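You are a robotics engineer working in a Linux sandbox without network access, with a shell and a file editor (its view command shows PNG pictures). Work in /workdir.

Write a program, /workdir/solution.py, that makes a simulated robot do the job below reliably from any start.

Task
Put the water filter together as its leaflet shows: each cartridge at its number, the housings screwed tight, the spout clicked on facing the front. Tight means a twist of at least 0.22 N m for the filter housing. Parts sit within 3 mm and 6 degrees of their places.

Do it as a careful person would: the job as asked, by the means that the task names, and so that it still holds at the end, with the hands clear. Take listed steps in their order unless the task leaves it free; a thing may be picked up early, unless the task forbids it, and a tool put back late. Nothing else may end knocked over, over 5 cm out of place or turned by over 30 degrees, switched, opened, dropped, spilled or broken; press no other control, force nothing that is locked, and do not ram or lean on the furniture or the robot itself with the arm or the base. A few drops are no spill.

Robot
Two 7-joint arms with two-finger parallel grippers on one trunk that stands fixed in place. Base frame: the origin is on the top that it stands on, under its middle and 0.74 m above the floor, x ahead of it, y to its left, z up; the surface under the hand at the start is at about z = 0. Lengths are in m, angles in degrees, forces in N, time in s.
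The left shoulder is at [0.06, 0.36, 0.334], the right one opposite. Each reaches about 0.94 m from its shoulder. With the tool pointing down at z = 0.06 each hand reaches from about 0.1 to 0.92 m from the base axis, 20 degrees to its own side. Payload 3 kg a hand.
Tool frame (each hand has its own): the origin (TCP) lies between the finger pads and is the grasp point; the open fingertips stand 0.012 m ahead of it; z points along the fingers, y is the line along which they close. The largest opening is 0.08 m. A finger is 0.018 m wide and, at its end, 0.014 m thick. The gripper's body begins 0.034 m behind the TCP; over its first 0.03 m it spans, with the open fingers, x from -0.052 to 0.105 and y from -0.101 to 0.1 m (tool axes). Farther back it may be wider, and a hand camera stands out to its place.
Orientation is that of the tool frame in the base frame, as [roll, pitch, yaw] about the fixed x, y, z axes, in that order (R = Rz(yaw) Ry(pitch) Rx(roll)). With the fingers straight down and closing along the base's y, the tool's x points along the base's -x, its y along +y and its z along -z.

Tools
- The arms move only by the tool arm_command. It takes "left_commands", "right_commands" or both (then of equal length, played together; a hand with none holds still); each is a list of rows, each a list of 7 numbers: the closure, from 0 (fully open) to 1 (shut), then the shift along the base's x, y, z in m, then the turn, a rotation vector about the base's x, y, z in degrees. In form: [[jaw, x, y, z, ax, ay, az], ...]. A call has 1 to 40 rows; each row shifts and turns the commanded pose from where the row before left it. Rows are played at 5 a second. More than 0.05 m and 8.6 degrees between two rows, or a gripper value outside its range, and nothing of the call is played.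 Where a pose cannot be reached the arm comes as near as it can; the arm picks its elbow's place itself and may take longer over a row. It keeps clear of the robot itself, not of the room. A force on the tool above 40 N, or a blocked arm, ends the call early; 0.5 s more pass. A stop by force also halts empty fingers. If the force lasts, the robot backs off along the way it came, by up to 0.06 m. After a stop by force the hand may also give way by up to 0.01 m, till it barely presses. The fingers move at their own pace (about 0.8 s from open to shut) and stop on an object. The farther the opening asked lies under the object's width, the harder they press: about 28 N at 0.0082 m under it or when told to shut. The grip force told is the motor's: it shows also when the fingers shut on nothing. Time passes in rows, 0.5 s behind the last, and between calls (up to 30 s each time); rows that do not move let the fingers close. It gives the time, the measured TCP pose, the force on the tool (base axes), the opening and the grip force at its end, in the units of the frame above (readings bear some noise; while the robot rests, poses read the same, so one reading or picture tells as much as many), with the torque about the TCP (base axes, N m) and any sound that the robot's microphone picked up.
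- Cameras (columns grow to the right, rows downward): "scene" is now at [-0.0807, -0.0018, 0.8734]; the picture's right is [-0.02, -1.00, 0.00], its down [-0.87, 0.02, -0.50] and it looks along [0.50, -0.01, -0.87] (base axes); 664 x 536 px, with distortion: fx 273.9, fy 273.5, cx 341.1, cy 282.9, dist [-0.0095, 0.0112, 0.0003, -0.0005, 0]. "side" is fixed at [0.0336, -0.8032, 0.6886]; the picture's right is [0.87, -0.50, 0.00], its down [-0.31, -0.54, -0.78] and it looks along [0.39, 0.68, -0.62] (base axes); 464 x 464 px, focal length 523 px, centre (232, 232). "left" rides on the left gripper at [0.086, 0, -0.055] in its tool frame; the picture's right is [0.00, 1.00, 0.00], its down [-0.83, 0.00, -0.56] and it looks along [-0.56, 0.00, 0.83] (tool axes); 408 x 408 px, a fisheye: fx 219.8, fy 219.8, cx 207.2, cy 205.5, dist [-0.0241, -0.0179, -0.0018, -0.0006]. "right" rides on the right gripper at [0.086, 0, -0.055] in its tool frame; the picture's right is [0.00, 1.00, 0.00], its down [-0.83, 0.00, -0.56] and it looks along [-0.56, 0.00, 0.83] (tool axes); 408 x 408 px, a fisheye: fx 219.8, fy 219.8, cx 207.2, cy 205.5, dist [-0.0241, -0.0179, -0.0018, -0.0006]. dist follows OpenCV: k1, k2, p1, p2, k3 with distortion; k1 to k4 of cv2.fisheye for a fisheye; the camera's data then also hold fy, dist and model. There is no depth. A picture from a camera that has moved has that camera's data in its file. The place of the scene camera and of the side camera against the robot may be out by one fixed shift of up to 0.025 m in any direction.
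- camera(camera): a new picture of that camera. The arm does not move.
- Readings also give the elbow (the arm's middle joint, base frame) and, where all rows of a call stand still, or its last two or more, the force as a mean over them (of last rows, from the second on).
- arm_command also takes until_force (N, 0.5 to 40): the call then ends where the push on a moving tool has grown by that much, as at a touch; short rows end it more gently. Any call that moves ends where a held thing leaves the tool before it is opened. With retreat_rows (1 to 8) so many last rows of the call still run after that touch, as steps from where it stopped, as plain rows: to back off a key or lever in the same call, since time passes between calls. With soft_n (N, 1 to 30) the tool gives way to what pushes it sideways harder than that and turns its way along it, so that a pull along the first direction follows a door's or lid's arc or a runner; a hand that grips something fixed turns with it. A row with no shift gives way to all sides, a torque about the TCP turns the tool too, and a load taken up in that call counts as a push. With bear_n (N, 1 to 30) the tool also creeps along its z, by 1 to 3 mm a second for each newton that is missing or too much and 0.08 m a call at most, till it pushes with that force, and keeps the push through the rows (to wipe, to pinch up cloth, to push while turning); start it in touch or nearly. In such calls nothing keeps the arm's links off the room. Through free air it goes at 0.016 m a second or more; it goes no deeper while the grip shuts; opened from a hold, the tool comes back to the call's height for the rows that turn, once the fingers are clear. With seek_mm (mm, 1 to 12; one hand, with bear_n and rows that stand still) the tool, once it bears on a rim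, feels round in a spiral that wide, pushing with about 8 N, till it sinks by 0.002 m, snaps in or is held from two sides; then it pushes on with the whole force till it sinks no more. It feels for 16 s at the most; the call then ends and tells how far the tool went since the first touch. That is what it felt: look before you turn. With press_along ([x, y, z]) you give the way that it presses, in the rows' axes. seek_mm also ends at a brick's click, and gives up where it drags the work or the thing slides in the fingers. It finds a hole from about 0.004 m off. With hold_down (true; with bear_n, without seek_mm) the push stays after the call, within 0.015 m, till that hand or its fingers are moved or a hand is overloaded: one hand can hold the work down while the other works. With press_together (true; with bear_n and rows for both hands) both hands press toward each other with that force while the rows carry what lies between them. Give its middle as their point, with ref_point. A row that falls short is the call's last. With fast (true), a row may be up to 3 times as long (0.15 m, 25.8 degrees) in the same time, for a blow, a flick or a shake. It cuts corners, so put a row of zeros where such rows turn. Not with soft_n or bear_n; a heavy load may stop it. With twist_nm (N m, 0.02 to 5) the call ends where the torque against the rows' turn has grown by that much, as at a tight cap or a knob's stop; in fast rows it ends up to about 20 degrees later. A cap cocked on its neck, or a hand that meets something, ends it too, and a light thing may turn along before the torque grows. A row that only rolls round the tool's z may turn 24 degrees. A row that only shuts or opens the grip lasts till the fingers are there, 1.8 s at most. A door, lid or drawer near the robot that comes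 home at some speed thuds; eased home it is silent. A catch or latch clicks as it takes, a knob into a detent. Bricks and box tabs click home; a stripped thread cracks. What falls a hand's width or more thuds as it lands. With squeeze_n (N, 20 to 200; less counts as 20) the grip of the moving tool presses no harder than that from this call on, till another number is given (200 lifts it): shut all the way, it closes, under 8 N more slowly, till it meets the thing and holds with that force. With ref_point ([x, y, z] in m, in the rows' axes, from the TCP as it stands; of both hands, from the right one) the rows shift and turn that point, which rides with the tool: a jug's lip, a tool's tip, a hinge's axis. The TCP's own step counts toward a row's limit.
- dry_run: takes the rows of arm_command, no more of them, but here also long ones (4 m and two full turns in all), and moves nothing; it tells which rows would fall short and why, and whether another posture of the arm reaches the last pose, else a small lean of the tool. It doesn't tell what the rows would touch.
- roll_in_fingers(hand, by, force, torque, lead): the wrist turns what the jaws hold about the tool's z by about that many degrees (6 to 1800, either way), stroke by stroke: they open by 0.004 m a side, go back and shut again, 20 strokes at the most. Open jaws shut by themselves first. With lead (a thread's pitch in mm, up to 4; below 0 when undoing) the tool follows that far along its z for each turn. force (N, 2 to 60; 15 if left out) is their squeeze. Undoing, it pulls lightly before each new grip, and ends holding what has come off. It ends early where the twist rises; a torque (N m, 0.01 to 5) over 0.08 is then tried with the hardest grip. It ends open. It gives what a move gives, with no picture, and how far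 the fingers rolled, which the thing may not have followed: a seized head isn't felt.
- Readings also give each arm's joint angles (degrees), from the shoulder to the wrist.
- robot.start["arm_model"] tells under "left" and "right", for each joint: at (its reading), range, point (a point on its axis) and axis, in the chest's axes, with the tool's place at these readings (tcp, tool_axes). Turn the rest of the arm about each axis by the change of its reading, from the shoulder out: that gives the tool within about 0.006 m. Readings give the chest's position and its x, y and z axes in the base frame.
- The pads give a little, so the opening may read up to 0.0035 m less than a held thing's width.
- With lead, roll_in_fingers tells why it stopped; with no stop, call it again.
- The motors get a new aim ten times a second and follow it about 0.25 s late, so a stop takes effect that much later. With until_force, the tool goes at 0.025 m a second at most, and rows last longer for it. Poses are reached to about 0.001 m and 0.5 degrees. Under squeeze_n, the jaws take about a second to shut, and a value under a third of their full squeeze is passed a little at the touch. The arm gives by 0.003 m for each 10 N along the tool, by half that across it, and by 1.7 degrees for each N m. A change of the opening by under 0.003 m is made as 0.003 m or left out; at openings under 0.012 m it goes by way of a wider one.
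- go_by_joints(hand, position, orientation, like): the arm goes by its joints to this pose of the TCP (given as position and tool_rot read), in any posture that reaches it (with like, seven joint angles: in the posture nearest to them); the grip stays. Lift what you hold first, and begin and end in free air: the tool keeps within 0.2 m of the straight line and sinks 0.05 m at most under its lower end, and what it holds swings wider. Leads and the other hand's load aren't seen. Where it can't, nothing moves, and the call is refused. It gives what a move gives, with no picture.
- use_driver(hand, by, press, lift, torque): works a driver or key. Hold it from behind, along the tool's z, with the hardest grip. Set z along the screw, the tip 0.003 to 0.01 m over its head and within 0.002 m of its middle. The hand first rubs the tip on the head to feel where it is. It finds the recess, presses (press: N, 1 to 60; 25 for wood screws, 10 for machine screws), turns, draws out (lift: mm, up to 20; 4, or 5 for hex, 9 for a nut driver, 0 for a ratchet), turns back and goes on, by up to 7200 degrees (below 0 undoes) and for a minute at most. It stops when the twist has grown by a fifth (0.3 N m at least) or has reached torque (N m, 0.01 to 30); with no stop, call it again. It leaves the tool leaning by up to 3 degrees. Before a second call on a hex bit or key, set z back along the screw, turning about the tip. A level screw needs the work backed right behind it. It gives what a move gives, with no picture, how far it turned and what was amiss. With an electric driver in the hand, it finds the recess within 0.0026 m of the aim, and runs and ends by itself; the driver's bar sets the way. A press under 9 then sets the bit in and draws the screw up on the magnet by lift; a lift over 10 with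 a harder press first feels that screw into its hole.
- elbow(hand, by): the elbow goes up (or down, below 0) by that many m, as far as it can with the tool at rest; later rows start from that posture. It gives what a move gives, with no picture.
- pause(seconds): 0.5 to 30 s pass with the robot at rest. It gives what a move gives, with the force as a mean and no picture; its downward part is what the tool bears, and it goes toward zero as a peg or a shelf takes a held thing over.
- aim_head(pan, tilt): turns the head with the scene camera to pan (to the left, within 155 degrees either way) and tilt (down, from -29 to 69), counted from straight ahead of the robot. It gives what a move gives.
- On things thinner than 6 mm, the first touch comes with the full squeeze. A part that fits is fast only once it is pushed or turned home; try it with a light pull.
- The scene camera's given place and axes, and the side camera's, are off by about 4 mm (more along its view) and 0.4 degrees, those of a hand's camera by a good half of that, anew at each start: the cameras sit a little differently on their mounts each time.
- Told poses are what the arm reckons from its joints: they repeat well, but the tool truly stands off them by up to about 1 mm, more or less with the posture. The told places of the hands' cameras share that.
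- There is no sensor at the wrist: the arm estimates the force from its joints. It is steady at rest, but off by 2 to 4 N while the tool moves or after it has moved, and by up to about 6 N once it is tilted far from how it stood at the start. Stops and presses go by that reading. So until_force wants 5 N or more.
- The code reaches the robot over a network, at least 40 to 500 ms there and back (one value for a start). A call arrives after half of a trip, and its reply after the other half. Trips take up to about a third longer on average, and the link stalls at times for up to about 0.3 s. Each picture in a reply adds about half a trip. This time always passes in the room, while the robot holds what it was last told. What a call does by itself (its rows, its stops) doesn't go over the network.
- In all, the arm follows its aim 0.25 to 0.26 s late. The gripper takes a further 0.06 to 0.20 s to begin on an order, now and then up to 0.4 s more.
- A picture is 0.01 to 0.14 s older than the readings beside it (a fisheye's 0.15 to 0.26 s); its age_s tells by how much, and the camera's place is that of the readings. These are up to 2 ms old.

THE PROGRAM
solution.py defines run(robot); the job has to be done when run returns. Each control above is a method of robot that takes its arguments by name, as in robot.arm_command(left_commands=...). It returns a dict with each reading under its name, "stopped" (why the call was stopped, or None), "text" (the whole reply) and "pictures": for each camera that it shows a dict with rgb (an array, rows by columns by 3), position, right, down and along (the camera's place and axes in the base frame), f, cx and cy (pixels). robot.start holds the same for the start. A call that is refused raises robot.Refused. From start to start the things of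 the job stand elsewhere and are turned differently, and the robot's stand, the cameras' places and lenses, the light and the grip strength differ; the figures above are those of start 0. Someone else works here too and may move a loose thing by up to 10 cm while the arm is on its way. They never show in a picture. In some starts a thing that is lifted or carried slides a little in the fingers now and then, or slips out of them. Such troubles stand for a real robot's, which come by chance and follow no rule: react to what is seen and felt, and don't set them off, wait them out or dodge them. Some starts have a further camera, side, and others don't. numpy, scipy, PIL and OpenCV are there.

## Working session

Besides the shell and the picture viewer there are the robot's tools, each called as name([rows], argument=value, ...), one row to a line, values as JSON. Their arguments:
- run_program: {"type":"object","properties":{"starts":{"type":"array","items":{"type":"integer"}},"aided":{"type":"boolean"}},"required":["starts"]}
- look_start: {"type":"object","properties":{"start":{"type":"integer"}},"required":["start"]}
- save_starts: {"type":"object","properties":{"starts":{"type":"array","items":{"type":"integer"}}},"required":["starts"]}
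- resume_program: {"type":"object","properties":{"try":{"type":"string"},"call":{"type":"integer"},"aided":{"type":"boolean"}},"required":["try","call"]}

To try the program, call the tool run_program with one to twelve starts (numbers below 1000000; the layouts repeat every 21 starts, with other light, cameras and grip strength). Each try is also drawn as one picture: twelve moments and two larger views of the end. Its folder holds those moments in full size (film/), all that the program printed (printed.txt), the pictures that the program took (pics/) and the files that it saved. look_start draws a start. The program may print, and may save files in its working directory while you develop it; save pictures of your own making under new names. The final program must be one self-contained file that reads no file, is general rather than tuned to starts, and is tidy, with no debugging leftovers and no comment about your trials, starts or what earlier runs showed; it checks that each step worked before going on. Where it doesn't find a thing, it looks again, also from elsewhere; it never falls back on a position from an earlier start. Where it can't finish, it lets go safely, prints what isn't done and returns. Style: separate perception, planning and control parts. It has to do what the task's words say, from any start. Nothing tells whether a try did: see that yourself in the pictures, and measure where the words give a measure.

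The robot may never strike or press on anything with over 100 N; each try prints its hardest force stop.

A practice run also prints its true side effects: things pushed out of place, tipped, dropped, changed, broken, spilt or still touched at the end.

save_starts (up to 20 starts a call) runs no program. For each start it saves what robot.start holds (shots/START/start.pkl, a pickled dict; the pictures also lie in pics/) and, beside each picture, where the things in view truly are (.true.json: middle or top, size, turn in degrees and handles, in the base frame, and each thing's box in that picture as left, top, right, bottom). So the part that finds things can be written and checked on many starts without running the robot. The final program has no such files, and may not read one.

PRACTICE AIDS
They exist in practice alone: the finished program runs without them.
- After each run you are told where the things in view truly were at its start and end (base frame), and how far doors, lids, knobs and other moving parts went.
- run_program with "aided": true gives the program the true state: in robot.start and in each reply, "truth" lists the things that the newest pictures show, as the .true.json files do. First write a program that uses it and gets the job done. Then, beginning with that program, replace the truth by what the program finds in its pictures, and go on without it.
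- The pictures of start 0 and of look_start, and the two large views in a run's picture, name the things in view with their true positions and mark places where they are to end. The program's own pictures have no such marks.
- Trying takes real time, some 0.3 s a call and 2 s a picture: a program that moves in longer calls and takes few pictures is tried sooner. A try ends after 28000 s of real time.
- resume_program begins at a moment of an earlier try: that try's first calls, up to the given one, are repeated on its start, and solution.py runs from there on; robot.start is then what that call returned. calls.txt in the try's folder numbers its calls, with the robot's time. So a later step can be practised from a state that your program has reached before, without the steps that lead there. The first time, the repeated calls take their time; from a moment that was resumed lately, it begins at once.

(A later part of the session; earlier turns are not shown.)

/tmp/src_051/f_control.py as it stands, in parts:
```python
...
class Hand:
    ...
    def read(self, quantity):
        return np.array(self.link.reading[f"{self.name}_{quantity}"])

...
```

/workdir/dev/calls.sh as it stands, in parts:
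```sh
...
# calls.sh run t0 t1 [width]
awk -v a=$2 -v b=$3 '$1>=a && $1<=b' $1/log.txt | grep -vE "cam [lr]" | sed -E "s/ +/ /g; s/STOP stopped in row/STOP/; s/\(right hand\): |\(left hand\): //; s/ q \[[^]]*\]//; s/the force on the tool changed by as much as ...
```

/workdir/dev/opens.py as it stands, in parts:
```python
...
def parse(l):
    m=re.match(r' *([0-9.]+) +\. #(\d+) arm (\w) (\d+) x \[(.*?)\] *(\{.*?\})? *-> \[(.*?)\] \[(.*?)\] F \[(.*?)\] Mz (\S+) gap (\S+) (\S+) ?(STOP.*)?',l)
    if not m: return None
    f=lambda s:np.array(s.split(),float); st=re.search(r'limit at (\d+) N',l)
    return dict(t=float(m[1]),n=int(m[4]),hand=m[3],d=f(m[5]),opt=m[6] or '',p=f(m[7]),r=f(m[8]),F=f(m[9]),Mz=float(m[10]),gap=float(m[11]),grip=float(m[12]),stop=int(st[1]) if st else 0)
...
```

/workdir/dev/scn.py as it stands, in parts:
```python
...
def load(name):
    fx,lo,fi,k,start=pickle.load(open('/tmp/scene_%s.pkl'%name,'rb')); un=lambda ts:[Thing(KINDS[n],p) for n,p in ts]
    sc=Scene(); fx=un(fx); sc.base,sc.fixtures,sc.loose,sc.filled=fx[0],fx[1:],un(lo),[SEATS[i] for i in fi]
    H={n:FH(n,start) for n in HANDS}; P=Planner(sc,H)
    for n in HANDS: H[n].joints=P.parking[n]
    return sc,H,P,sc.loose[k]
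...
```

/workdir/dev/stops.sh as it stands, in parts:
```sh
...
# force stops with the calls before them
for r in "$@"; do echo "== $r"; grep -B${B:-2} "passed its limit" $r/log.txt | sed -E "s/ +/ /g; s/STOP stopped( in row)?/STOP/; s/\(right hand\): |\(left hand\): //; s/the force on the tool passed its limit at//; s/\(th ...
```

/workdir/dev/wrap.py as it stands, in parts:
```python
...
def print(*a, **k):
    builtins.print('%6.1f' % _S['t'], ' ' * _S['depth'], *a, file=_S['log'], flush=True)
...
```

```bash
cd /workdir; awk '$1>=300 && $1<=420' runs/053_start57/log.txt | sed 's/stopped in row//; s/the force on the tool//' | cut -c1-190 | head -60
```

```text
 300.2    . #142 arm l 1 x [0. 0. 0. 0. 0. 0.]  -> [269.4 109.8 147.1] [-179.4   15.   -15.1] F [ 1.1 -0.7 -1.7] Mz -0.29 gap 69.9 0.1  
 301.6    . #143 arm l 3 x [17.9 -5.6 70.   0.   0.   0. ]  -> [287.3 105.  217.8] [-179.4   14.9  -15.1] F [ 1.2 -1.7 -0.9] Mz -0.3 gap 69.9 0.1  
 301.6   > secure housing 1
 301.6    > screw housing 1
 301.6     = screwing <right [270.2 110.5 137. ] tilt 0 yaw -120 cost 242 q [  86.    3.  -20.  132.    1.   45. -175.]> 255 (0.4s)
 305.1     . #144 go_ l   -> [413.2 221.  288.7] [-162.     0.8   80.8] F [ 1.4 -0.9  0. ] Mz -0.17 gap 69.9 0.0  
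 308.0     . #145 go_ l   -> [460.3 420.  360.2] [ 179.8  -22.1 -179.8] F [ 0.6 -1.4 -0.2] Mz -0.18 gap 69.9 0.1  
 311.1     . #146 go_ r   -> [ 467.3 -131.5  287.8] [168.9   0.4 -59.3] F [ 1.3  0.4 -0.2] Mz 0.24 gap 0.0 28.1  
 314.1     . #147 go_ r   -> [269.8 110.8 226.6] [-179.9    0.    60.2] F [ 0.9  1.  -0.9] Mz 0.06 gap 0.0 27.2  
 316.2     . #149 arm r 1 x [0. 0. 0. 0. 0. 0.]  -> [270.1 110.6 226.5] [-179.9    0.    60.1] F [ 1.3  0.9 -0.7] Mz 0.03 gap 62.6 0.0  
 318.1     . #150 arm r 5 x [  0.1  -0.1 -54.5  -0.   -0.1  -0.1]  -> [270.5 109.9 171.8] [-179.9    0.1   60.1] F [1.1 2.1 0.2] Mz 0.04 gap 62.6 0.1  
 318.1     . #151 cam r
 318.1     = track_base base at [269.    5.6  30. ] lean 0.0 yaw 0.1 | err [ 0.  -1.4  0. ] true tilt 0 yaw 0.0 (0.1s)
 320.7     . #152 arm r 7 x [ -1.7   0.9 -34.8   0.   -0.1  -0.1] {'until_force': 9} -> [270.2 110.8 160.6] [179.7  -0.3  60. ] F [2.3 1.2 0.2] Mz 0.02 gap 62.6 0.0 STOP  5 (right hand):  ch
 320.7   housing 1: the right hand was stopped:  5 (right hand):  changed by as much as was asked; the commanded pose now lies on the row's line, as far along as the tool got
 320.7   > recover 
 320.7   > secure housing 1
 320.7    > screw housing 1
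 320.7     = screwing <left [268.8 110.8 137. ] tilt 0 yaw 90 cost 257 q [ -3. -52.  58. 162.  49.  62. 104.]> 265 (0.3s)
 324.7     . #153 go_ r   -> [ 468.2 -167.7  287.8] [170.   -1.7 -79.9] F [ 1.4  1.2 -1. ] Mz 0.04 gap 62.6 0.1  
 327.4     . #154 go_ r   -> [ 460.  -420.4  359.8] [179.9 -22.2 180. ] F [ 1.9  2.2 -1.4] Mz 0.05 gap 62.6 0.1  
 329.7     . #155 go_ l   -> [370.7 168.4 336.9] [ 176.4  -11.2 -141.9] F [0.5 0.4 1.1] Mz -0.19 gap 69.9 0.1  
 332.2     . #156 go_ l   -> [269.  110.9 227.1] [-179.7    0.   -90.1] F [ 2.7 -0.4 -0.8] Mz 0.23 gap 69.9 0.0  
 334.1     . #158 arm l 1 x [0. 0. 0. 0. 0. 0.]  -> [269.1 110.8 227. ] [-179.9    0.   -90. ] F [ 2.5 -0.5 -0.8] Mz 0.19 gap 62.9 0.1  
 336.0     . #159 arm l 5 x [ -0.3  -0.  -55.    0.    0.1  -0. ]  -> [268.2 110.9 172.7] [-179.9    0.   -90. ] F [-0.2 -3.9 -0.9] Mz -0.04 gap 62.9 0.1  
 336.0     . #160 cam l
 336.0     = track_base base at [269.6   5.3  30. ] lean 0.0 yaw 0.2 | err [ 0.6 -1.7  0. ] true tilt 0 yaw 0.0 (0.1s)
 339.2     . #161 arm l 8 x [  1.1  -0.4 -35.7   0.    0.1  -0. ] {'until_force': 9} -> [268.7 109.3 136.4] [-179.9    0.   -90. ] F [-0.1 -0.3 -0.6] Mz -0.05 gap 62.9 0.2  
 340.3     . #162 arm l 1 x [ 0.5  0.9  0.5  0.   0.1 -0. ] {'until_force': 12} -> [269.5 110.8 136.6] [179.6  -0.2 -90. ] F [-0.5 -0.5 -1.4] Mz -0.04 gap 62.9 0.1  
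 342.4     . #163 arm l 1 x [0. 0. 0. 0. 0. 0.] {'squeeze_n': 40} -> [269.5 110.8 136.6] [179.6  -0.1 -90. ] F [-0.4 -0.6 -1.2] Mz -0.05 gap 51.3 38.0  
 351.4     . #164 arm l 40 x [   0.     0.    -1.9   -1.6   -0.4 -234. ] {'twist_nm': 0.45} -> [269.5 110.9 137. ] [-179.7    0.3   36.2] F [ 2.1 -1.1 -0.5] Mz -0.11 gap 51.3 38.3  
 352.6     . #165 arm l 1 x [0. 0. 0. 0. 0. 0.]  -> [269.5 111.  136.8] [-179.7    0.3   35.8] F [ 1.9 -0.4 -1.2] Mz -0.14 gap 63.5 0.1  
 356.0     . #166 arm l 12 x [  0.    0.    0.2   1.7  -0.3 234.2]  -> [269.3 111.1 136.6] [179.8   0.3 -89.5] F [-1.1  0.  -1.2] Mz -0.09 gap 63.5 0.1  
 357.1     . #167 arm l 1 x [-0.  -0.5  0.3 -0.2 -0.2 -0.4] {'until_force': 12} -> [269.5 109.9 137.4] [179.8   0.2 -90. ] F [-0.9 -0.2 -0.9] Mz -0.08 gap 63.5 0.1  
 359.1     . #168 arm l 1 x [0. 0. 0. 0. 0. 0.] {'squeeze_n': 40} -> [269.4 110.  137.3] [179.8   0.2 -90.1] F [-0.7 -0.3 -0.7] Mz -0.11 gap 51.3 38.3  
 369.7     . #169 arm l 40 x [   0.     0.    -1.9   -0.8    0.8 -234. ] {'twist_nm': 0.45} -> [270.1 110.  137.7] [-179.8   -0.3   35.7] F [0.6 1.3 2.3] Mz -0.04 gap 51.3 37.4  
 371.4     . #170 arm l 1 x [0. 0. 0. 0. 0. 0.]  -> [270.  110.1 137.6] [-179.8   -0.3   35.6] F [ 0.1  0.4 -2.1] Mz -0.03 gap 63.5 0.0  
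 374.8     . #171 arm l 12 x [  0.    0.   -0.6  -0.5  -1.4 234.4]  -> [269.4 110.6 137.1] [-180.     0.6  -89.7] F [-1.5  0.3 -0.8] Mz 0.0 gap 63.5 0.0  
 375.9     . #172 arm l 1 x [-0.1 -0.1 -0.1 -0.5 -0.  -0.2] {'until_force': 12} -> [269.8 110.1 136.9] [180.    0.1 -90.1] F [-1.2 -0.1 -0.8] Mz 0.05 gap 63.5 0.1  
 377.8     . #173 arm l 1 x [0. 0. 0. 0. 0. 0.] {'squeeze_n': 40} -> [269.7 110.2 136.8] [180.    0.1 -90.1] F [-1.2 -0.1 -0.7] Mz 0.06 gap 51.3 38.3  
 386.7     . #174 arm l 40 x [   0.     0.    -1.9    0.     0.4 -234. ] {'twist_nm': 0.45} -> [269.6 110.5 137.2] [-179.6   -0.3   35.8] F [ 0.8 -1.6 -1.7] Mz 0.04 gap 51.3 38.5  
 388.1     . #175 arm l 1 x [0. 0. 0. 0. 0. 0.]  -> [269.6 110.6 137.1] [-179.6   -0.3   35.9] F [ 0.6 -1.7 -1.8] Mz 0.04 gap 63.5 0.0  
 391.3     . #176 arm l 12 x [  0.    0.   -0.1  -0.   -2.  234. ]  -> [269.2 110.3 136.4] [179.8   0.6 -89.6] F [-0.2 -0.9 -0.7] Mz -0.12 gap 63.5 0.0  
 392.6     . #177 arm l 1 x [ 0.1  0.1  0.5 -0.5 -0.2 -0.3] {'until_force': 12} -> [269.5 110.6 137.6] [179.9   0.1 -90.5] F [-1.2 -1.8 -1.6] Mz -0.23 gap 63.5 0.0  
 394.5     . #178 arm l 1 x [0. 0. 0. 0. 0. 0.] {'squeeze_n': 40} -> [269.6 110.6 137.6] [180.    0.1 -90.5] F [-1.2 -1.8 -1.1] Mz -0.22 gap 51.0 37.9  
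 407.0     . #179 arm l 40 x [   0.     0.    -1.9    0.     0.4 -234. ] {'twist_nm': 0.45} -> [269.7 110.6 137.7] [180.   -0.1  35.8] F [ 1.6 -1.5  0.1] Mz -0.14 gap 51.0 38.3  
 408.7     . #180 arm l 1 x [0. 0. 0. 0. 0. 0.]  -> [269.8 110.6 137.7] [180.   -0.1  35.7] F [ 1.8 -1.3  0.4] Mz -0.1 gap 62.9 0.0  
 412.1     . #181 arm l 12 x [  0.    0.   -0.7  -0.3  -0.2 233.8]  -> [270.  110.5 136.4] [-179.8    0.4  -90.3] F [ 2.  -2.1 -2.1] Mz -0.1 gap 62.9 0.1  
 413.1     . #182 arm l 1 x [-0.6 -0.   0.5 -0.3  0.2  0.2] {'until_force': 12} -> [268.7 110.2 136.8] [-179.7   -0.2  -90.2] F [ 1.7 -1.2 -2.1] Mz -0.12 gap 62.9 0.0  
 415.2     . #183 arm l 1 x [0. 0. 0. 0. 0. 0.] {'squeeze_n': 40} -> [269.  110.4 136.7] [179.7  -0.2 -90.2] F [ 0.9 -0.7 -1.5] Mz -0.22 gap 51.6 37.5  
```

```bash
cd /workdir; cat > dev/q73.py <<'E'
import re,sys,numpy as np
exec(open('dev/opens.py').read().split('out=[]')[0])
seq=None
for l in open(sys.argv[1]+'/log.txt'):
    if '> screw' in l: print('--',l.strip())
    c=parse(l)
    if not c or not float(sys.argv[2])<=c['t']<=float(sys.argv[3]): continue
    if 'squeeze' in c['opt']: seq=[c]
    elif seq and c['n']==1 and not c['d'].any() and not c['opt']:
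        print('%.0f %s slack %.2f g %.0f gap %.1f'%(seq[0]['t'],c['hand'],seq[0]['Mz'],seq[0]['grip'],seq[0]['gap']),' '.join(('%.2f'%x['Mz'] if x['n']==3 else '[%d:%.0f>%.0f %.2f]'%(x['n'],x['d'][5],x['r'][2],x['Mz'])) for x in seq[1:])); seq=None
    elif seq: seq.append(c)
E
python dev/q73.py runs/053_start57 330 900 | head -40; python - <<'E'
import pickle,numpy as np
rec,looks=pickle.load(open('/workdir/runs/053_start57/record.pkl','rb'))
last=None
for n,k,r in rec:
    if isinstance(r,dict) and r.get('truth') and r.get('time_s',0)<900:
        h=[x for x in r['truth'] if 'housing' in x['name'] and x['centre'][2]>0.07]
        if h and r['time_s']>285:
            s=(tuple(np.round(h[0]['centre'],4)),h[0]['yaw'],h[0]['tilt'])
            if s!=last: print(r['time_s'],s); last=s
E
```

```text
-- 301.6    > screw housing 1
-- 320.7    > screw housing 1
342 l slack -0.05 g 38 gap 51.3 [40:-234>36 -0.11]
359 l slack -0.11 g 38 gap 51.3 [40:-234>36 -0.04]
378 l slack 0.06 g 38 gap 51.3 [40:-234>36 0.04]
394 l slack -0.22 g 38 gap 51.0 [40:-234>36 -0.14]
415 l slack -0.22 g 38 gap 51.6 [23:-134>135 -0.06] -0.04 0.08 -0.11 0.00 -0.03 0.03 0.12 0.07 0.05 0.02 0.01 -0.12 -0.06 -0.11 -0.11 -0.26 -0.23 -0.28
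458 l slack -0.17 g 38 gap 51.6 -0.08 -0.22 -0.14 -0.20 -0.25 -0.08 -0.13 -0.23 -0.11 -0.13 -0.10 0.02 -0.05 -0.07 -0.05 0.06 0.08 0.11 0.09 0.04
494 l slack -0.07 g 38 gap 50.8 [40:-234>36 -0.12]
-- 527.6    > screw housing 1
546 l slack 0.15 g 38 gap 51.3 [40:-234>6 0.00]
563 l slack -0.08 g 38 gap 51.3 [40:-234>6 -0.10]
580 l slack -0.05 g 38 gap 51.6 [40:-234>6 -0.16]
596 l slack -0.17 g 38 gap 50.8 [40:-234>6 -0.07]
613 l slack 0.02 g 38 gap 51.6 [40:-234>6 0.03]
630 l slack -0.11 g 38 gap 51.3 [40:-234>6 -0.25]
646 l slack -0.16 g 38 gap 51.0 [40:-234>6 -0.02]
-- 708.1    > screw housing 1
748 l slack -0.03 g 38 gap 50.8 [40:-234>36 -0.10]
764 l slack -0.07 g 38 gap 51.3 [40:-234>36 0.00]
780 l slack -0.11 g 37 gap 51.3 [40:-234>36 -0.05]
800 l slack -0.13 g 38 gap 51.0 [40:-234>36 -0.08]
820 l slack -0.09 g 38 gap 51.6 [40:-234>36 -0.15]
836 l slack -0.15 g 38 gap 51.0 [40:-234>36 -0.14]
854 l slack -0.03 g 37 gap 51.6 [40:-234>36 -0.15]
-- 886.5    > screw housing 1
-- 1035.6    > screw housing 1
-- 1222.7    > screw housing 1
-- 1389.8    > screw housing 1
-- 1550.6    > screw housing 1
-- 1746.7    > screw housing 1Traceback (most recent call last):
  File "<stdin>", line 7, in <module>
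KeyError: 'time_s'
```

```bash
cd /workdir; python - <<'E'
import pickle,numpy as np
rec,looks=pickle.load(open('/workdir/runs/053_start57/record.pkl','rb'))
last=None;t=0
for n,k,r in rec:
    if not isinstance(r,dict): continue
    t=r.get('time_s',t)
    if r.get('heard'): print(t,'heard',r['heard'])
    if r.get('truth') and 285<t<900:
        h=[x for x in r['truth'] if 'housing' in x['name'] and x['centre'][2]>0.07]
        if h:
            s=(tuple(h[0]['centre']),h[0]['yaw'],h[0]['tilt'])
            if s!=last: print(t,n,s); last=s
E
awk '$1>=285 && $1<=302' runs/053_start57/log.txt | sed 's/stopped in row//; s/the force on the tool//' | cut -c1-220; cat runs/053_start57/printed.txt | tail -5 | cut -c1-600
```

```text
285.8 go_by_joints ((0.27, 0.113, 0.223), -139.0, 0)
285.8 dry_run ((0.27, 0.113, 0.222), -139.0, 0)
288.3 arm_command ((0.269, 0.111, 0.211), -139.0, 1)
291.1 arm_command ((0.269, 0.111, 0.195), -139.0, 1)
292.8 arm_command ((0.269, 0.111, 0.187), -139.0, 1)
296.9 arm_command ((0.269, 0.111, 0.112), -139.0, 1)
298.9 arm_command ((0.269, 0.112, 0.104), -139.0, 0)
300.2 arm_command ((0.282, 0.102, 0.103), -119.0, 12)
301.6 arm_command ((0.281, 0.102, 0.103), -119.0, 12)
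320.7 arm_command ((0.271, 0.112, 0.096), -117.0, 3)
324.7 go_by_joints ((0.269, 0.112, 0.095), -117.0, 0)
351.4 arm_command ((0.268, 0.111, 0.095), 10.0, 1)
352.6 arm_command ((0.271, 0.109, 0.097), 9.0, 4)
356.0 arm_command ((0.269, 0.112, 0.095), 139.0, 0)
369.7 arm_command ((0.269, 0.11, 0.095), -95.0, 1)
371.4 arm_command ((0.269, 0.111, 0.095), -95.0, 0)
386.7 arm_command ((0.269, 0.111, 0.095), 31.0, 1)
388.1 arm_command ((0.269, 0.111, 0.095), 31.0, 0)
407.0 arm_command ((0.269, 0.111, 0.095), 158.0, 0)
408.7 arm_command ((0.269, 0.111, 0.095), 157.0, 0)
423.2 arm_command ((0.269, 0.111, 0.096), 23.0, 1)
424.7 arm_command ((0.269, 0.111, 0.095), 22.0, 1)
426.3 arm_command ((0.269, 0.111, 0.096), 19.0, 1)
427.8 arm_command ((0.269, 0.112, 0.096), 17.0, 1)
429.3 arm_command ((0.269, 0.111, 0.096), 15.0, 1)
430.9 arm_command ((0.269, 0.111, 0.096), 13.0, 1)
432.4 arm_command ((0.269, 0.111, 0.095), 12.0, 1)
434.0 arm_command ((0.269, 0.112, 0.095), 9.0, 1)
435.5 arm_command ((0.269, 0.112, 0.096), 7.0, 1)
436.9 arm_command ((0.269, 0.111, 0.096), 5.0, 1)
438.4 arm_command ((0.269, 0.111, 0.096), 3.0, 1)
440.0 arm_command ((0.269, 0.111, 0.096), 2.0, 1)
441.6 arm_command ((0.269, 0.111, 0.095), -1.0, 1)
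443.1 arm_command ((0.269, 0.111, 0.095), -3.0, 1)
444.7 arm_command ((0.269, 0.112, 0.095), -5.0, 1)
446.2 arm_command ((0.269, 0.112, 0.095), -7.0, 1)
447.6 arm_command ((0.269, 0.111, 0.095), -9.0, 1)
449.1 arm_command ((0.269, 0.111, 0.095), -11.0, 1)
450.7 arm_command ((0.269, 0.112, 0.096), -13.0, 1)
452.1 arm_command ((0.272, 0.112, 0.096), -13.0, 3)
454.7 arm_command ((0.27, 0.112, 0.095), 24.0, 0)
459.2 arm_command ((0.27, 0.112, 0.095), 22.0, 0)
460.7 arm_command ((0.27, 0.112, 0.095), 20.0, 0)
462.2 arm_command ((0.27, 0.112, 0.095), 18.0, 0)
463.8 arm_command ((0.27, 0.112, 0.095), 16.0, 0)
465.4 arm_command ((0.269, 0.112, 0.095), 14.0, 0)
467.0 arm_command ((0.269, 0.112, 0.095), 12.0, 0)
468.6 arm_command ((0.27, 0.112, 0.095), 10.0, 0)
470.1 arm_command ((0.27, 0.112, 0.095), 8.0, 0)
471.7 arm_command ((0.27, 0.112, 0.095), 6.0, 0)
473.2 arm_command ((0.27, 0.112, 0.095), 4.0, 0)
474.8 arm_command ((0.27, 0.112, 0.095), 1.0, 0)
476.4 arm_command ((0.27, 0.112, 0.095), 0.0, 0)
477.8 arm_command ((0.27, 0.112, 0.095), -1.0, 0)
479.4 arm_command ((0.27, 0.112, 0.095), -3.0, 0)
481.0 arm_command ((0.27, 0.112, 0.095), -5.0, 0)
482.5 arm_command ((0.27, 0.112, 0.095), -8.0, 0)
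485.7 arm_command ((0.27, 0.112, 0.095), -9.0, 0)
487.1 arm_command ((0.27, 0.112, 0.095), -10.0, 0)
488.7 arm_command ((0.27, 0.112, 0.095), -11.0, 0)
493.6 arm_command ((0.269, 0.112, 0.095), -11.0, 0)
502.9 arm_command ((0.268, 0.111, 0.095), 114.0, 1)
504.2 arm_command ((0.266, 0.113, 0.097), 115.0, 3)
507.7 arm_command ((0.269, 0.112, 0.095), 144.0, 0)
554.6 arm_command ((0.269, 0.112, 0.095), -90.0, 0)
572.2 arm_command ((0.268, 0.112, 0.095), 36.0, 0)
589.0 arm_command ((0.268, 0.112, 0.095), 162.0, 0)
590.4 arm_command ((0.269, 0.109, 0.096), 162.0, 3)
593.7 arm_command ((0.269, 0.111, 0.095), -131.0, 0)
605.8 arm_command ((0.268, 0.112, 0.095), -5.0, 0)
607.3 arm_command ((0.269, 0.112, 0.095), -5.0, 0)
621.8 arm_command ((0.269, 0.112, 0.095), 121.0, 0)
639.7 arm_command ((0.268, 0.111, 0.095), -113.0, 0)
641.0 arm_command ((0.269, 0.113, 0.095), -113.0, 0)
646.4 arm_command ((0.269, 0.113, 0.095), -113.0, 1)
656.5 arm_command ((0.268, 0.111, 0.095), 13.0, 1)
657.9 arm_command ((0.268, 0.108, 0.097), 13.0, 4)
661.3 arm_command ((0.269, 0.112, 0.095), 13.0, 0)
757.2 arm_command ((0.269, 0.111, 0.095), 139.0, 0)
758.8 arm_command ((0.269, 0.112, 0.095), 139.0, 1)
762.0 arm_command ((0.269, 0.111, 0.095), 139.0, 0)
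772.9 arm_command ((0.269, 0.112, 0.095), -95.0, 1)
774.3 arm_command ((0.268, 0.113, 0.095), -95.0, 0)
780.5 arm_command ((0.269, 0.113, 0.095), -95.0, 0)
792.3 arm_command ((0.268, 0.111, 0.095), 31.0, 1)
794.0 arm_command ((0.269, 0.111, 0.095), 31.0, 0)
810.6 arm_command ((0.269, 0.112, 0.095), 157.0, 1)
812.0 arm_command ((0.268, 0.112, 0.095), 157.0, 0)
819.5 arm_command ((0.269, 0.112, 0.095), 157.0, 0)
828.4 arm_command ((0.268, 0.111, 0.095), -77.0, 1)
829.8 arm_command ((0.269, 0.111, 0.095), -77.0, 0)
847.1 arm_command ((0.268, 0.111, 0.095), 49.0, 0)
848.4 arm_command ((0.269, 0.11, 0.096), 49.0, 1)
851.6 arm_command ((0.269, 0.111, 0.095), 49.0, 0)
862.7 arm_command ((0.268, 0.111, 0.095), 175.0, 0)
864.5 arm_command ((0.269, 0.112, 0.095), 175.0, 0)
 285.8    . #133 go_ l   -> [269.8 112.3 261.5] [179.8  15.  -15.2] F [ 0.8 -1.6 -0.5] Mz -0.22 gap 51.0 38.0  
 285.8    . #135 cam l
 285.8    = check_load in tool [11.   0.1 37.3] [-14.7  -0.1] housing at [270.7 111.8 222.6] lean 0.3 | err [ 0.7 -1.2  0.6] true tilt 0 (0.2s)
 285.8    = track_base base at [270.    5.2  30. ] lean 0.0 yaw -0.0 | err [-0.  -1.8  0. ] true tilt 0 yaw 0.0 (0.1s)
 288.3    . #136 arm l 1 x [ -0.8  -1.6 -11.6   0.2  -0.2   0. ]  -> [268.9 110.8 249.7] [-179.9   14.5  -15.2] F [ 0.4 -2.  -0.2] Mz 0.05 gap 51.0 37.9  
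 288.3    . #137 cam l
 288.3    = check_load in tool [10.8  0.2 37.3] [-14.7  -0.1] housing at [269.9 110.4 210.8] lean 0.3 | err [ 0.9 -0.6 -0.2] true tilt 1 (0.2s)
 288.3    = track_base base at [270.2   5.3  30. ] lean 0.0 yaw -0.0 | err [ 0.2 -1.7  0. ] true tilt 0 yaw 0.0 (0.1s)
 291.1    . #138 arm l 4 x [  0.5   0.  -15.8   0.1   0.3  -0. ]  -> [269.1 110.5 233.9] [-179.4   14.8  -15.1] F [-1.8 -1.4  0.8] Mz 0.0 gap 51.0 37.5  
 291.1    > lower housing 1
 292.8     . #139 arm l 4 x [ 0.  0. -7.  0.  0.  0.] {'until_force': 9} -> [269.  110.3 226.1] [-179.7   15.3  -15.1] F [-0.6 -1.2  0.3] Mz -0.05 gap 51.0 37.4  
 296.9     . #140 arm l 16 x [  0.    0.  -75.2   0.    0.    0. ] {'until_force': 12} -> [269.  110.  151.3] [-179.7   15.2  -15.1] F [ 1.  -0.4  0.5] Mz -0.01 gap 51.0 38.2  
 298.9     . #141 arm l 7 x [  0.    0.  -13.4   0.    0.    0. ] {'until_force': 9} -> [269.  111.4 143.2] [-179.8   15.3  -15.1] F [ 0.6 -0.1 -2.5] Mz -0.06 gap 51.0 38.1 STOP  5 (left hand):  changed by as much as was
 300.2    . #142 arm l 1 x [0. 0. 0. 0. 0. 0.]  -> [269.4 109.8 147.1] [-179.4   15.   -15.1] F [ 1.1 -0.7 -1.7] Mz -0.29 gap 69.9 0.1  
 301.6    . #143 arm l 3 x [17.9 -5.6 70.   0.   0.   0. ]  -> [287.3 105.  217.8] [-179.4   14.9  -15.1] F [ 1.2 -1.7 -0.9] Mz -0.3 gap 69.9 0.1  
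 301.6   > secure housing 1
 301.6    > screw housing 1
 301.6     = screwing <right [270.2 110.5 137. ] tilt 0 yaw -120 cost 242 q [  86.    3.  -20.  132.    1.   45. -175.]> 255 (0.4s)
```

```bash
cd /workdir; cat > dev/q74.py <<'E'
import re,sys,numpy as np,pickle
exec(open('dev/opens.py').read().split('out=[]')[0])
out=[]
for run in sys.argv[1:]:
    seq=[];slack=0;prev=None
    for l in open(run+'/log.txt'):
        c=parse(l)
        if c:
            if 'squeeze' in c['opt']: seq=[]; slack=prev['Mz']
            elif c['n']==3 and c['d'][5]: seq.append((c['Mz']-slack,c['d'][5]))
            prev=c
        if 'CYCLE' in l:
            d=eval(l.split('CYCLE')[1]); d['seq']=seq; d['run']=run; out.append(d)
pickle.dump(out,open('/tmp/cycles.pkl','wb'))
for d in out:
    if not d['tight'] and d['grip']>19.5: print('g%.0f d%d'%(d['grip'],d['deep']),' '.join('%2.0f'%(t*10) for t,_ in d['seq']))
E
python dev/q74.py runs/053_* | sort; grep -n "def grips_of" -A62 src/e_planning.py
```

```text
g20 d0  0  0  1  1  2  1  1  2  3  4  3  4  3  4  4  6  6  6  6  4  7  6  7  5  8  6  4
g20 d0  0 -0  0 -0  0  2  0  1  2  3  4  4  2  4  3  2  2  4  5  6  5  7  5  7  6
g20 d0  1  1  2  1  1  1  2  2  3  3  2  3  6  4  5  3  4  4  6  7  5  8  4  6  6
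g20 d0  1  1  2  2  2  2  1  2  0  0  2  2  2  1  1  2  2  2
g20 d0 -1  1  0 -2 -0 -0 -2  1 -2 -1 -2 -3 -0 -1  0 -1 -0  3
g20 d0 -1 -1 -1 -1  0  1  2  2  2  3  1  3  3  2 -0  2  2  6  4  4  5  6  6  4
g20 d1  0 -1 -1 -1 -1 -1  0  1 -0  4  2  4  1  3  3  2  2  0 -2 -2  4  2  2  5
g20 d1  2  1  0  0  1  1  2  2  3  2  5  4  5  5  5  5  5  5  6  6  7  6  6  6  6  5  5
g20 d1 -0  0  0  1 -0  1  2  2  4  4  3  2  2  1  1 -1  4  4  3  4  4  5  5
g20 d1 -0  1  1 -0 -1  0  2  3  4  4  4  4  5  2  4  3  3  3  5  5  6  6  6  6  7
g20 d1 -1 -0  1  2  2  1  2  3  2  3  4  3  2  0  2  4  4  4  2  5  6  6  5
g20 d1 -1 -1 -2 -3 -1 -0  1 -1  2  1  2  1  1  2  2  1  4  4  4  4  3  3  2  3  5
g21 d0  1  1  1  2  1  2  0  4  3  3  3  0  1  3  3  3  5  5  5  3  3  3  4
g21 d1  0  0 -0 -0  0 -0 -0 -1  2  3  3  1  2  0  2  2  6  3  3  5  5  4  5  4  6
g21 d1  0 -0 -1 -0  0  1  0  1  3  3  3  3  3  3  4  3  3  5  6  6  6  6  6  7  5  6  6
g21 d1  1  1  1  1  2  2  3  3  3  4  5  5  4  6  5  6  6  7  6  7  6  5  6  5  4  4  4  1
g22 d1  0  1  0 -0 -1 -2 -0  1  2  1  2  3  1  2  3  2 -3 -2  1 -0  5 -1
g22 d1 -1 -1  0  0  1  0  2 -1  3  4  3  3  3  3  2  2  3  2  4  5  6  6  4  7  4
g27 d0  0  0  0  1 -0  0  0  2  2  1  4  5  4  4  3  4  2  3  2  5  6  4  6
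g27 d1 -1 -2 -1 -0 -1  0  3 -0
g29 d1  1  0  4  4  4  4  5  5  0  5  5  6  5  0  4  3  3  1  1  3  6  6  6  6
g38 d0 -1 -2 -1  0  0 -0
g40 d0 -0 -1 -0 -0 -0  1  2  2  2  2  2  2  2  2  1 -0  0  1  0  1  1
g40 d1  0 -3 -1 -3 -1 -2 -2  0 -0 -0  1  2  2  2  2 -0 -3 -2 -1 -0 -0 -1
g41 d1  1  0  0  0  0  0  1  1  0  2  1
g44 d0 -0 -0 -0 -1  1  0  0
```

```bash
cd /workdir; sed -n 1,50p src/c_robot.py; sed -n 1,135p src/e_planning.py; grep -n "> screw\|= gauge" runs/051_start59/log.txt | sed -n 1,12p
```

```text
# ======================================================================================
# Model of the robot
# ======================================================================================

def row_of_balls(start, end, radius, count):
    return np.c_[np.linspace(start, end, count), np.full(count, radius)]


HAND_BALLS = np.vstack(
    [row_of_balls((x, -0.09, -0.045), (x, 0.09, -0.045), 0.012, 11) for x in (-0.011, 0.011)]
    + [row_of_balls((0, -0.076, -0.075), (0, 0.076, -0.075), 0.029, 7),
       row_of_balls((0, -0.06, -0.125), (0, 0.06, -0.125), 0.028, 2),
       row_of_balls((0.04, 0, -0.088), (0.075, 0, -0.075), 0.014, 3),
       (0.095, 0, -0.061, 0.02)]
    + [row_of_balls((-0.041, y, -0.054), (-0.041, y, -0.074), 0.013, 2) for y in (-0.008, 0.008)])
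COARSE_HAND = np.vstack([row_of_balls((0, -0.076, -0.06), (0, 0.076, -0.06), 0.028, 5),
                         row_of_balls((0, -0.07, -0.105), (0, 0.07, -0.105), 0.03, 2),
                         [(-0.036, 0, -0.062, 0.022), (0.055, 0, -0.083, 0.018), (0.095, 0, -0.061, 0.02)]])
FINGER_BALLS = np.array([(x, y, z, 0.005) for x in (-0.0045, 0.0045)
                         for y, z in ((0.005, 0.007), (0.0115, 0.007), (0.005, -0.002), (0.014, -0.003),
                                      (0.007, -0.011), (0.019, -0.012), (0.025, -0.021), (0.014, -0.022))])
PEDESTAL = np.vstack([ring_of(12) * 0.073, ring_of(12) * 0.06 + 0.14 * Z, grid((-0.15,), (-0.05, 0.05), 0.09)]
                     + [grid((x,), (-y, y), z) for x, y in ((0.008, 0.094), (-0.008, 0.095), (-0.15, 0.07))
                        for z in (0, 0.014)])
POST = [Drum(0.049, 0, 0.06), Drum(0.03, 0, 0.09), Block((-0.11, -0.025, 0.086), (0.073, 0.025, 0.108)),
        Rod((0, 0, 0.1), (-0.1, 0, 0.85), 0.018), Rod((-0.1, 0, 0.8), (-0.1, 0, 0.9), 0.09)]
STAND_BALLS = np.vstack([row_of_balls((0, 0, 0.02), (0, 0, 0.14), 0.075, 3), (-0.08, 0, 0.04, 0.09)]
                        + [row_of_balls((0, y, 0.005), (-0.06, y, 0.005), 0.028, 3) for y in (-0.075, 0.075)])
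POST_BALLS = np.vstack([row_of_balls((0, 0, 0.01), (0, 0, 0.05), 0.058, 2),
                        row_of_balls((-0.1, 0, 0.1), (0.06, 0, 0.1), 0.035, 6),
                        row_of_balls((0, 0, 0.1), (-0.06, 0, 0.55), 0.025, 15)])


def finger_balls(gap):
    one = FINGER_BALLS + (0, gap / 2, 0, 0)
    return np.vstack([one, one * (1, -1, 1, 1)])


class Arm:
    """Kinematics of one arm, and its body as a set of balls."""

    def __init__(self, hand, start):
        model = start["arm_model"][hand]
        chest = frame(start["chest position"], np.transpose(start["chest axes"]))
        self.axis = unit(np.array(model["axis"]) @ chest[:3, :3].T)
        self.point = carry(chest, np.array(model["point"]))
        self.at = np.array(model["at"])
        self.low, self.high = np.transpose(model["range"])
        self.tool = chest @ frame(model["tcp"], Rotation.from_matrix(np.transpose(model["tool_axes"])).as_matrix())
        self.roll_sense = np.sign(self.axis[6] @ self.tool[:3, 2])
# ======================================================================================
# Planning
# ======================================================================================

CLUTTER_TOP = 0.115
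CORNER_FROM_BASE, NEAREST_CORNER = (0.46, -0.85), (0.72, -0.72)
LIFT = 0.15
CARRYING_HEIGHT = 0.17
SHOVES = ((0.06, 0), (0.06, 30), (0.06, -30), (0.04, 30), (0.04, -30))
PAD_TIP, PAD_HALF_WIDTH, FINGER_THICKNESS = 0.012, 0.009, 0.014
STEEPEST, LEAST_GAP = -0.33, 0.002
CAUTIONS = (1.0, 0.7, 0.45)
UPRIGHT, LYING, INVERTED = 0, 90, 180
MEETING_POINT = (0.45, 0.0, 0.4)
SPINS = [turn(Z, yaw) for yaw in range(0, 360, 15)]
JOINT_WEIGHTS = np.array([1.0, 1.0, 1.0, 1.0, 0.8, 0.6, 0.35])
READY = np.array([10.0, -20.0, 0.0, 125.0, 0.0, 75.0, -45.0])


def grip_width(kind):
    return {RING: 2 * RING_WALL, SPOUT: 0.022}.get(kind, 2 * kind.radius)


def grip_opening(kind):
    return grip_width(kind) + 2 * {RING: 0.0045, SPOUT: 0.008}.get(kind, 0.009)


class Grip:
    """A way to hold a part: the tool's pose in the part's frame, and a cost."""

    def __init__(self, kind, tool, cost=0.0):
        self.kind, self.tool, self.cost = kind, tool, cost
        self.hand_balls = np.vstack([HAND_BALLS, finger_balls(grip_opening(kind))])
        self.load_balls = load_balls(Thing(kind, inverse(tool)))

    @property
    def needs_handover(self):
        """Whether a cap is held by its open end. Too flat to be turned over on the table, it has to change hands."""
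        return self.kind is CAP and self.tool[2, 2] > 0.5

    @property
    def spares_tube(self):
        """Whether the hand gets into this grip on the spout, and shuts, without touching the tube."""
        way = self.hand_balls[:, :3] - np.linspace(0, 0.06, 9)[:, None, None] * Z
        shut = finger_balls(grip_width(SPOUT))
        return ((nearest_surface(SPOUT.solids, carry(self.tool, way)) - self.hand_balls[:, 3]).min() > 0.002
                and (nearest_surface(SPOUT.solids[2:], carry(self.tool, shut[:, :3])) - shut[:, 3]).min() > 0.0025)


def grip_across(kind, height, yaw, tilt, depth=0.003, cost=0.0):
    """The pads meet the part's axis at that height, `depth` ahead of the TCP."""
    return Grip(kind, shift(0, 0, height) @ pointing_down(yaw, tilt) @ shift(0, 0, -depth), cost)


def pad_drop(tilt, depth):
    """How far the lowest corner of a tilted pad lies under the point of contact."""
    return (PAD_TIP - depth) * np.cos(np.radians(tilt)) + PAD_HALF_WIDTH * abs(np.sin(np.radians(tilt)))


@functools.cache
def upright_grips(kind):
    """Grips on a standing part; those of a round part may be spun about its axis."""
    tilts = (0, 15, -15, 28, -28, 38, -38, 48, -48)
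    if kind is RING:
        depth = PAD_TIP - RING_WALL + 0.0005
        return [Grip(RING, shift(0, side * RING_RADIUS, 0.0005 + pad_drop(tilt, depth)) @ pointing_down(0, tilt)
                     @ shift(np.sign(tilt) * 0.005, 0, -depth), 12 * abs(tilt))
                for tilt in (0, 12, -12, 24, -24, 36, -36) for side in (1, -1)]
    if kind is CAP:
        return [grip_across(CAP, 0.0025 + pad_drop(tilt, 0.0065), 0, tilt, 0.0065, 4 * abs(tilt)) for tilt in tilts]
    if kind is SPOUT:
        slants = (0.047, 0), (0.047, 25), (0.047, -25), (0.04, 25), (0.04, 40), (0.047, -40), (0.03, 45), (0.03, -45)
        out_of_sight = {yaw: 500 * (abs(yaw) > 90) for yaw in range(-180, 180, 15)}
        grips = [grip_across(SPOUT, height, yaw, tilt, 0.005, 2 * abs(tilt) + 2 * abs(yaw % 180 - 90) + cost)
                 for height, tilt in slants for yaw, cost in out_of_sight.items()]
        return [grip for grip in grips if grip.spares_tube]
    return [grip_across(kind, kind.height - 0.016, 0, tilt, cost=4 * abs(tilt)) for tilt in tilts]


def lying_grips(part):
    """Grips across a part that lies on its side, clear of what it lies on. The slanted ones serve to stand it up."""
    kind, upward = part.kind, heading(part.pose[2, :2])
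    depth = {SPOUT: 0.0075, CAP: 0.0065}.get(kind, 0.003)

    def height(tilt):
        if kind is CAP:
            return 0.0025 + pad_drop(tilt, depth)
        if kind is SPOUT:
            return 0.03 if tilt < 60 else 0.036
        return kind.height - 0.018 if tilt < 70 else 0.55 * kind.height if tilt < 130 else 0.02

    costs = {tilt: 3 * abs(tilt - 45) for tilt in (45, 35, 28, 55, 66)} | {90: 0, 75: 60, 108: 60, 125: 120, 138: 180}
    grips = [grip_across(kind, height(tilt), upward + yaw + roll, side * tilt, depth, cost + 8 * abs(roll))
             for tilt, cost in costs.items() for yaw, side in ((0, 1), (180, -1)) for roll in (0, 9, -9, 18, -18)]
    tips = np.array(rectangle(0, 0, PAD_TIP, 2 * PAD_HALF_WIDTH, grip_opening(kind) + 2 * FINGER_THICKNESS))
    grips = [grip for grip in grips if carry(part.pose @ grip.tool, tips)[:, 2].min() > part.floor + 0.0005]
    return [grip for grip in grips if kind is not SPOUT or grip.spares_tube]


def grips_on(part):
    if part.lean > 135:
        return [Grip(part.kind, part.kind.inverted @ grip.tool, grip.cost) for grip in upright_grips(part.kind)]
    return upright_grips(part.kind) if part.lean < 45 else lying_grips(part)


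def table_gap(tool):
    """How far the gripper's body stays above the table, less a reserve."""
    return (carry(tool, HAND_BALLS[:, :3])[:, 2] - HAND_BALLS[:, 3]).min() - 0.003


def is_usable(tool, play=0.0):
    """Whether the hand can work in that pose, also if it comes out tilted by so much more."""
    tilted = (tool @ turn(Y, tilt) for tilt in {play, -play})
    return all(each[2, 2] < STEEPEST and table_gap(each) > LEAST_GAP for each in tilted)


def resting_poses(grip, lean, play=0.0):
    """Poses over the origin in which a part can be stood up, laid down or stood on its head from that grip."""
    kind = grip.kind
    as_held = kind.lying @ turn(Z, -heading(grip.tool[:2, 2]))
    lying = LYING_SPOUTS if kind is SPOUT else [as_held]
    stances = {UPRIGHT: [np.eye(4)], LYING: lying, INVERTED: [kind.inverted]}[lean]
    if lean == LYING and kind is SPOUT and not any(is_usable(stance @ grip.tool, play) for stance in stances):
        stances = [shift(0, 0, -Thing(kind, as_held).floor) @ as_held]
    return [spin @ stance for stance in stances if is_usable(stance @ grip.tool, play) for spin in SPINS]


def grips_to_rest(part, lean):
    """The grips on a part from which it can be put down with that lean, even if it turns a little in the fingers."""
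    return [grip for grip in grips_on(part) if resting_poses(grip, lean, play=3.0)]


class Reach:
    """A tool pose at work with the straight ways in and out, and once planned the arm and its posture to start from."""

263: 282.1    = gauge 0.6 (0.2s)
304: 325.8    = gauge 0.9 (0.1s)
345: 367.9    = gauge 1.0 (0.1s)
388: 411.1    = gauge 0.4 (0.1s)
429: 449.8    = gauge 0.1 (0.1s)
474: 493.7    = gauge 0.8 (0.2s)
568: 651.1    > screw housing 1
591: 698.8    = gauge 9.1 (0.1s)
595: 698.8    > screw housing 1
680: 844.2    = gauge 0.1 (0.2s)
896:1179.2    > screw housing 2
946:1289.7    = gauge 0.1 (0.2s)
```

```bash
cd /workdir; python - <<'E'
import pickle,numpy as np
from PIL import Image
rec,looks=pickle.load(open('/workdir/runs/051_start59/record.pkl','rb'))
last=None;t=0
for i,(n,k,r) in enumerate(rec):
    if not isinstance(r,dict): continue
    t=r.get('time_s',t)
    if r.get('truth') and 640<t<740:
        h=[x for x in r['truth'] if 'housing' in x['name'] and x['centre'][2]>0.07]
        if h:
            s=(tuple(h[0]['centre']),h[0]['yaw'],h[0]['tilt'])
            if s!=last: print(i,t,n,s); last=s
ims=[rec[l['index']][2]['pictures'][l['hand']]['rgb'] for l in looks if any(s.startswith('screw') for s in l['stack'])]
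ims2=[rec[l['index']][2]['pictures'][l['hand']]['rgb'] for l in looks if any(s.startswith('insert housing') for s in l['stack'])]
Image.fromarray(np.hstack([ims[-1],ims2[-1],ims2[0]])).resize((408*4,544),Image.LANCZOS).save('v/a.png')
E
grep -n "def housing_kind" -A16 src/b_things.py
```

```text
388 640.9 arm_command ((0.272, 0.11, 0.197), -60.0, 2)
389 641.7 arm_command ((0.271, 0.11, 0.197), -60.0, 2)
390 643.0 arm_command ((0.271, 0.111, 0.19), -60.0, 2)
391 646.8 arm_command ((0.271, 0.11, 0.112), -60.0, 2)
392 648.6 arm_command ((0.271, 0.11, 0.107), -60.0, 2)
393 649.6 arm_command ((0.272, 0.11, 0.106), -58.0, 0)
404 666.9 arm_command ((0.271, 0.11, 0.106), -58.0, 1)
405 675.4 arm_command ((0.27, 0.111, 0.108), 69.0, 1)
406 676.3 arm_command ((0.271, 0.112, 0.104), 69.0, 0)
426 720.5 arm_command ((0.27, 0.112, 0.102), -165.0, 0)
431 736.9 arm_command ((0.27, 0.112, 0.1), -39.0, 0)
189:def housing_kind():
190-    radius, band, height = 0.026, 0.025, 0.104
191-    solids = [Drum(radius, 0, 0.012), Drum(0.0235, 0, height), Drum(band, 0.076, 0.1)]
192-    edges = [rim(radius, 0, "blue"), flanks(radius, 0.002, 0.01, "blue"), flanks(band, 0.079, 0.097, "blue"),
193-             rim(band, 0.076, "blue", sides=(1,), silhouette=False), rim(band, 0.1, "blue"), rim(0.022, height, "blue")]
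194-    colours = [("blue", filling(0.02, 0.08, 0.098, 3), 1), ("blue", ring_of(10) * 0.0235 + 0.006 * Z, 0.5),
195-               ("glass", filling(0.016, 0.025, 0.06, 3), 0.5)]
196-    return Kind("housing", radius, height, solids, edges, colours)
197-
198-
199-def spout_kind():
200-    """Its tube points along -x."""
201-    solids = [Drum(0.0147, 0, 0.015), Drum(0.0108, 0, 0.063)]
202-    solids += [Rod(start, end, 0.00375) for start, end in zip(SPOUT_TUBE, SPOUT_TUBE[1:])]
203-    tube = np.vstack([np.linspace(start, end, 3, endpoint=False) for start, end in zip(SPOUT_TUBE, SPOUT_TUBE[1:])])
204-    edges = [rim(0.0147, 0, "steel", count=14), flanks(0.0147, 0.002, 0.012, "steel"),
205-             flanks(0.0108, 0.03, 0.058, "steel"), outline(tube, np.gradient(tube, axis=0), "steel", 0.00375)]
```

View /workdir/v/a.png

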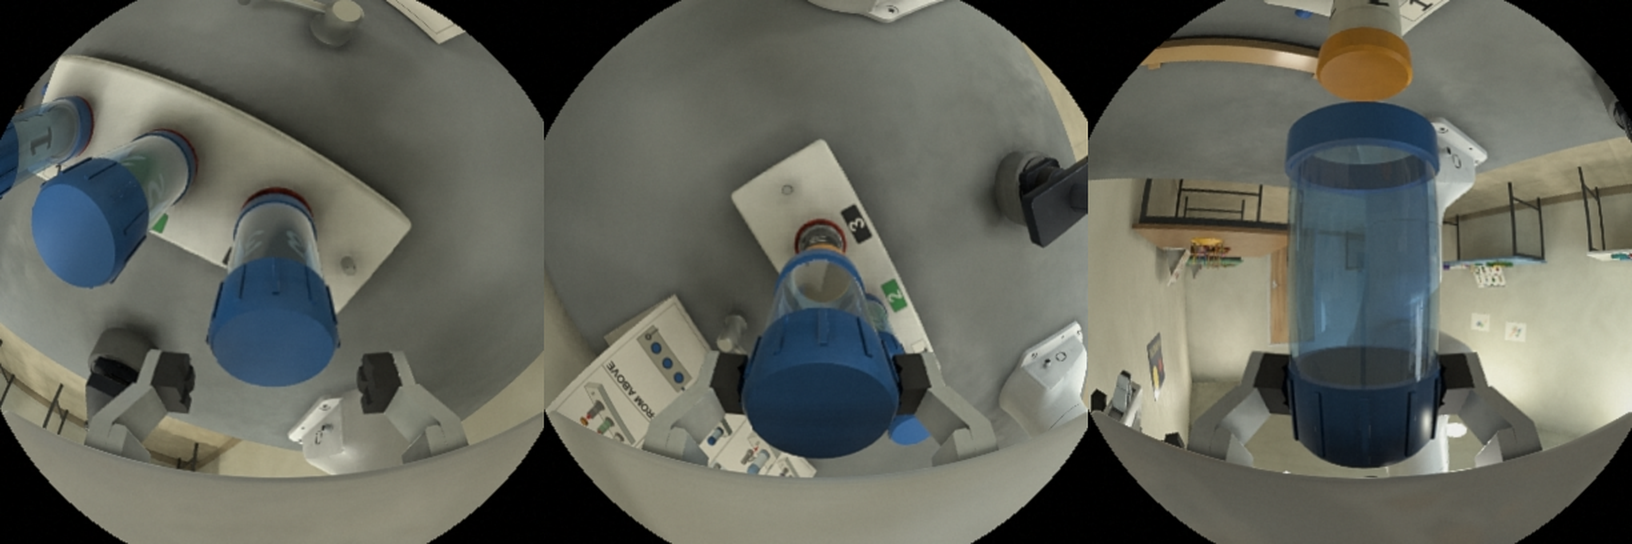

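```bash
cd /workdir; cat > dev/q75.py <<'E'
import re,sys,pickle,numpy as np,collections
for run in sys.argv[1:]:
    try: rec,looks=pickle.load(open(run+'/record.pkl','rb'))
    except Exception: continue
    def H(i,near):
        while i>0 and not (isinstance(rec[i][2],dict) and rec[i][2].get('truth')): i-=1
        h=[x for x in rec[i][2]['truth'] if 'housing' in x['name']]
        if not h: return None
        x=min(h,key=lambda x:np.hypot(*(np.array(x['centre'][:2])-near))); return x
    L=open(run+'/log.txt').read().split('\n'); 
    for j,l in enumerate(L):
        if '> lower housing' not in l: continue
        calls=[(int(re.search(r'#(\d+)',x)[1]),x) for x in L[j:j+40] if re.search(r'\. #\d+ (arm|go_)',x)]
        op=next((k for k,(i,x) in enumerate(calls) if re.search(r'1 x \[0\. 0\. 0\. 0\. 0\. 0\.\]  ->',x)),None)
        if not op: continue
        i=calls[op][0]; hand='left' if ' arm l' in calls[op][1] else 'right'; r=rec[calls[op-1][0]][2]
        from scipy.spatial.transform import Rotation as R
        zt=R.from_euler('xyz',r[hand+'_tool_rot'],degrees=True).as_matrix()[:,2]; near=np.array(r[hand+'_position'][:2])+0.02*zt[:2]
        st=next((i for i,x in calls[op:] if 'twist_nm' in x),None)
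        f=lambda x:'-' if x is None else '%d/%d'%(round(x['centre'][2]*1e3),x['tilt'])
        print(run[5:],l.split()[0],'tilt %.0f'%np.degrees(np.arccos(-zt[2])),'Fz %.0f'%r[hand+'_ft_force'][2],f(H(calls[op-1][0],near)),f(H(i,near)),*( [f(H(st-1,near)),f(H(st,near)),f(H(st+1,near))] if st else []))
E
timeout 550 python dev/q75.py runs/049_* runs/05[0-3]_* > /tmp/ins.txt; wc -l /tmp/ins.txt; cut -d' ' -f7- /tmp/ins.txt | sort | uniq -c | sort -rn
```

```text
68 /tmp/ins.txt
     58 104/0 104/0 104/0 102/0 102/0
      2 106/1 104/0 104/0 102/0 102/0
      1 115/3 105/37
      1 109/2 105/3 104/0 102/0 102/0
      1 109/1 105/3 104/0 102/0 102/0
      1 108/1 104/0 104/0 102/0 102/0
      1 107/2 106/0 106/1 108/1 104/0
      1 106/0 105/3 104/0 102/0 102/0
      1 104/0 106/2 104/0 102/0 102/0
      1 104/0 103/12 95/0 95/1 97/4
```

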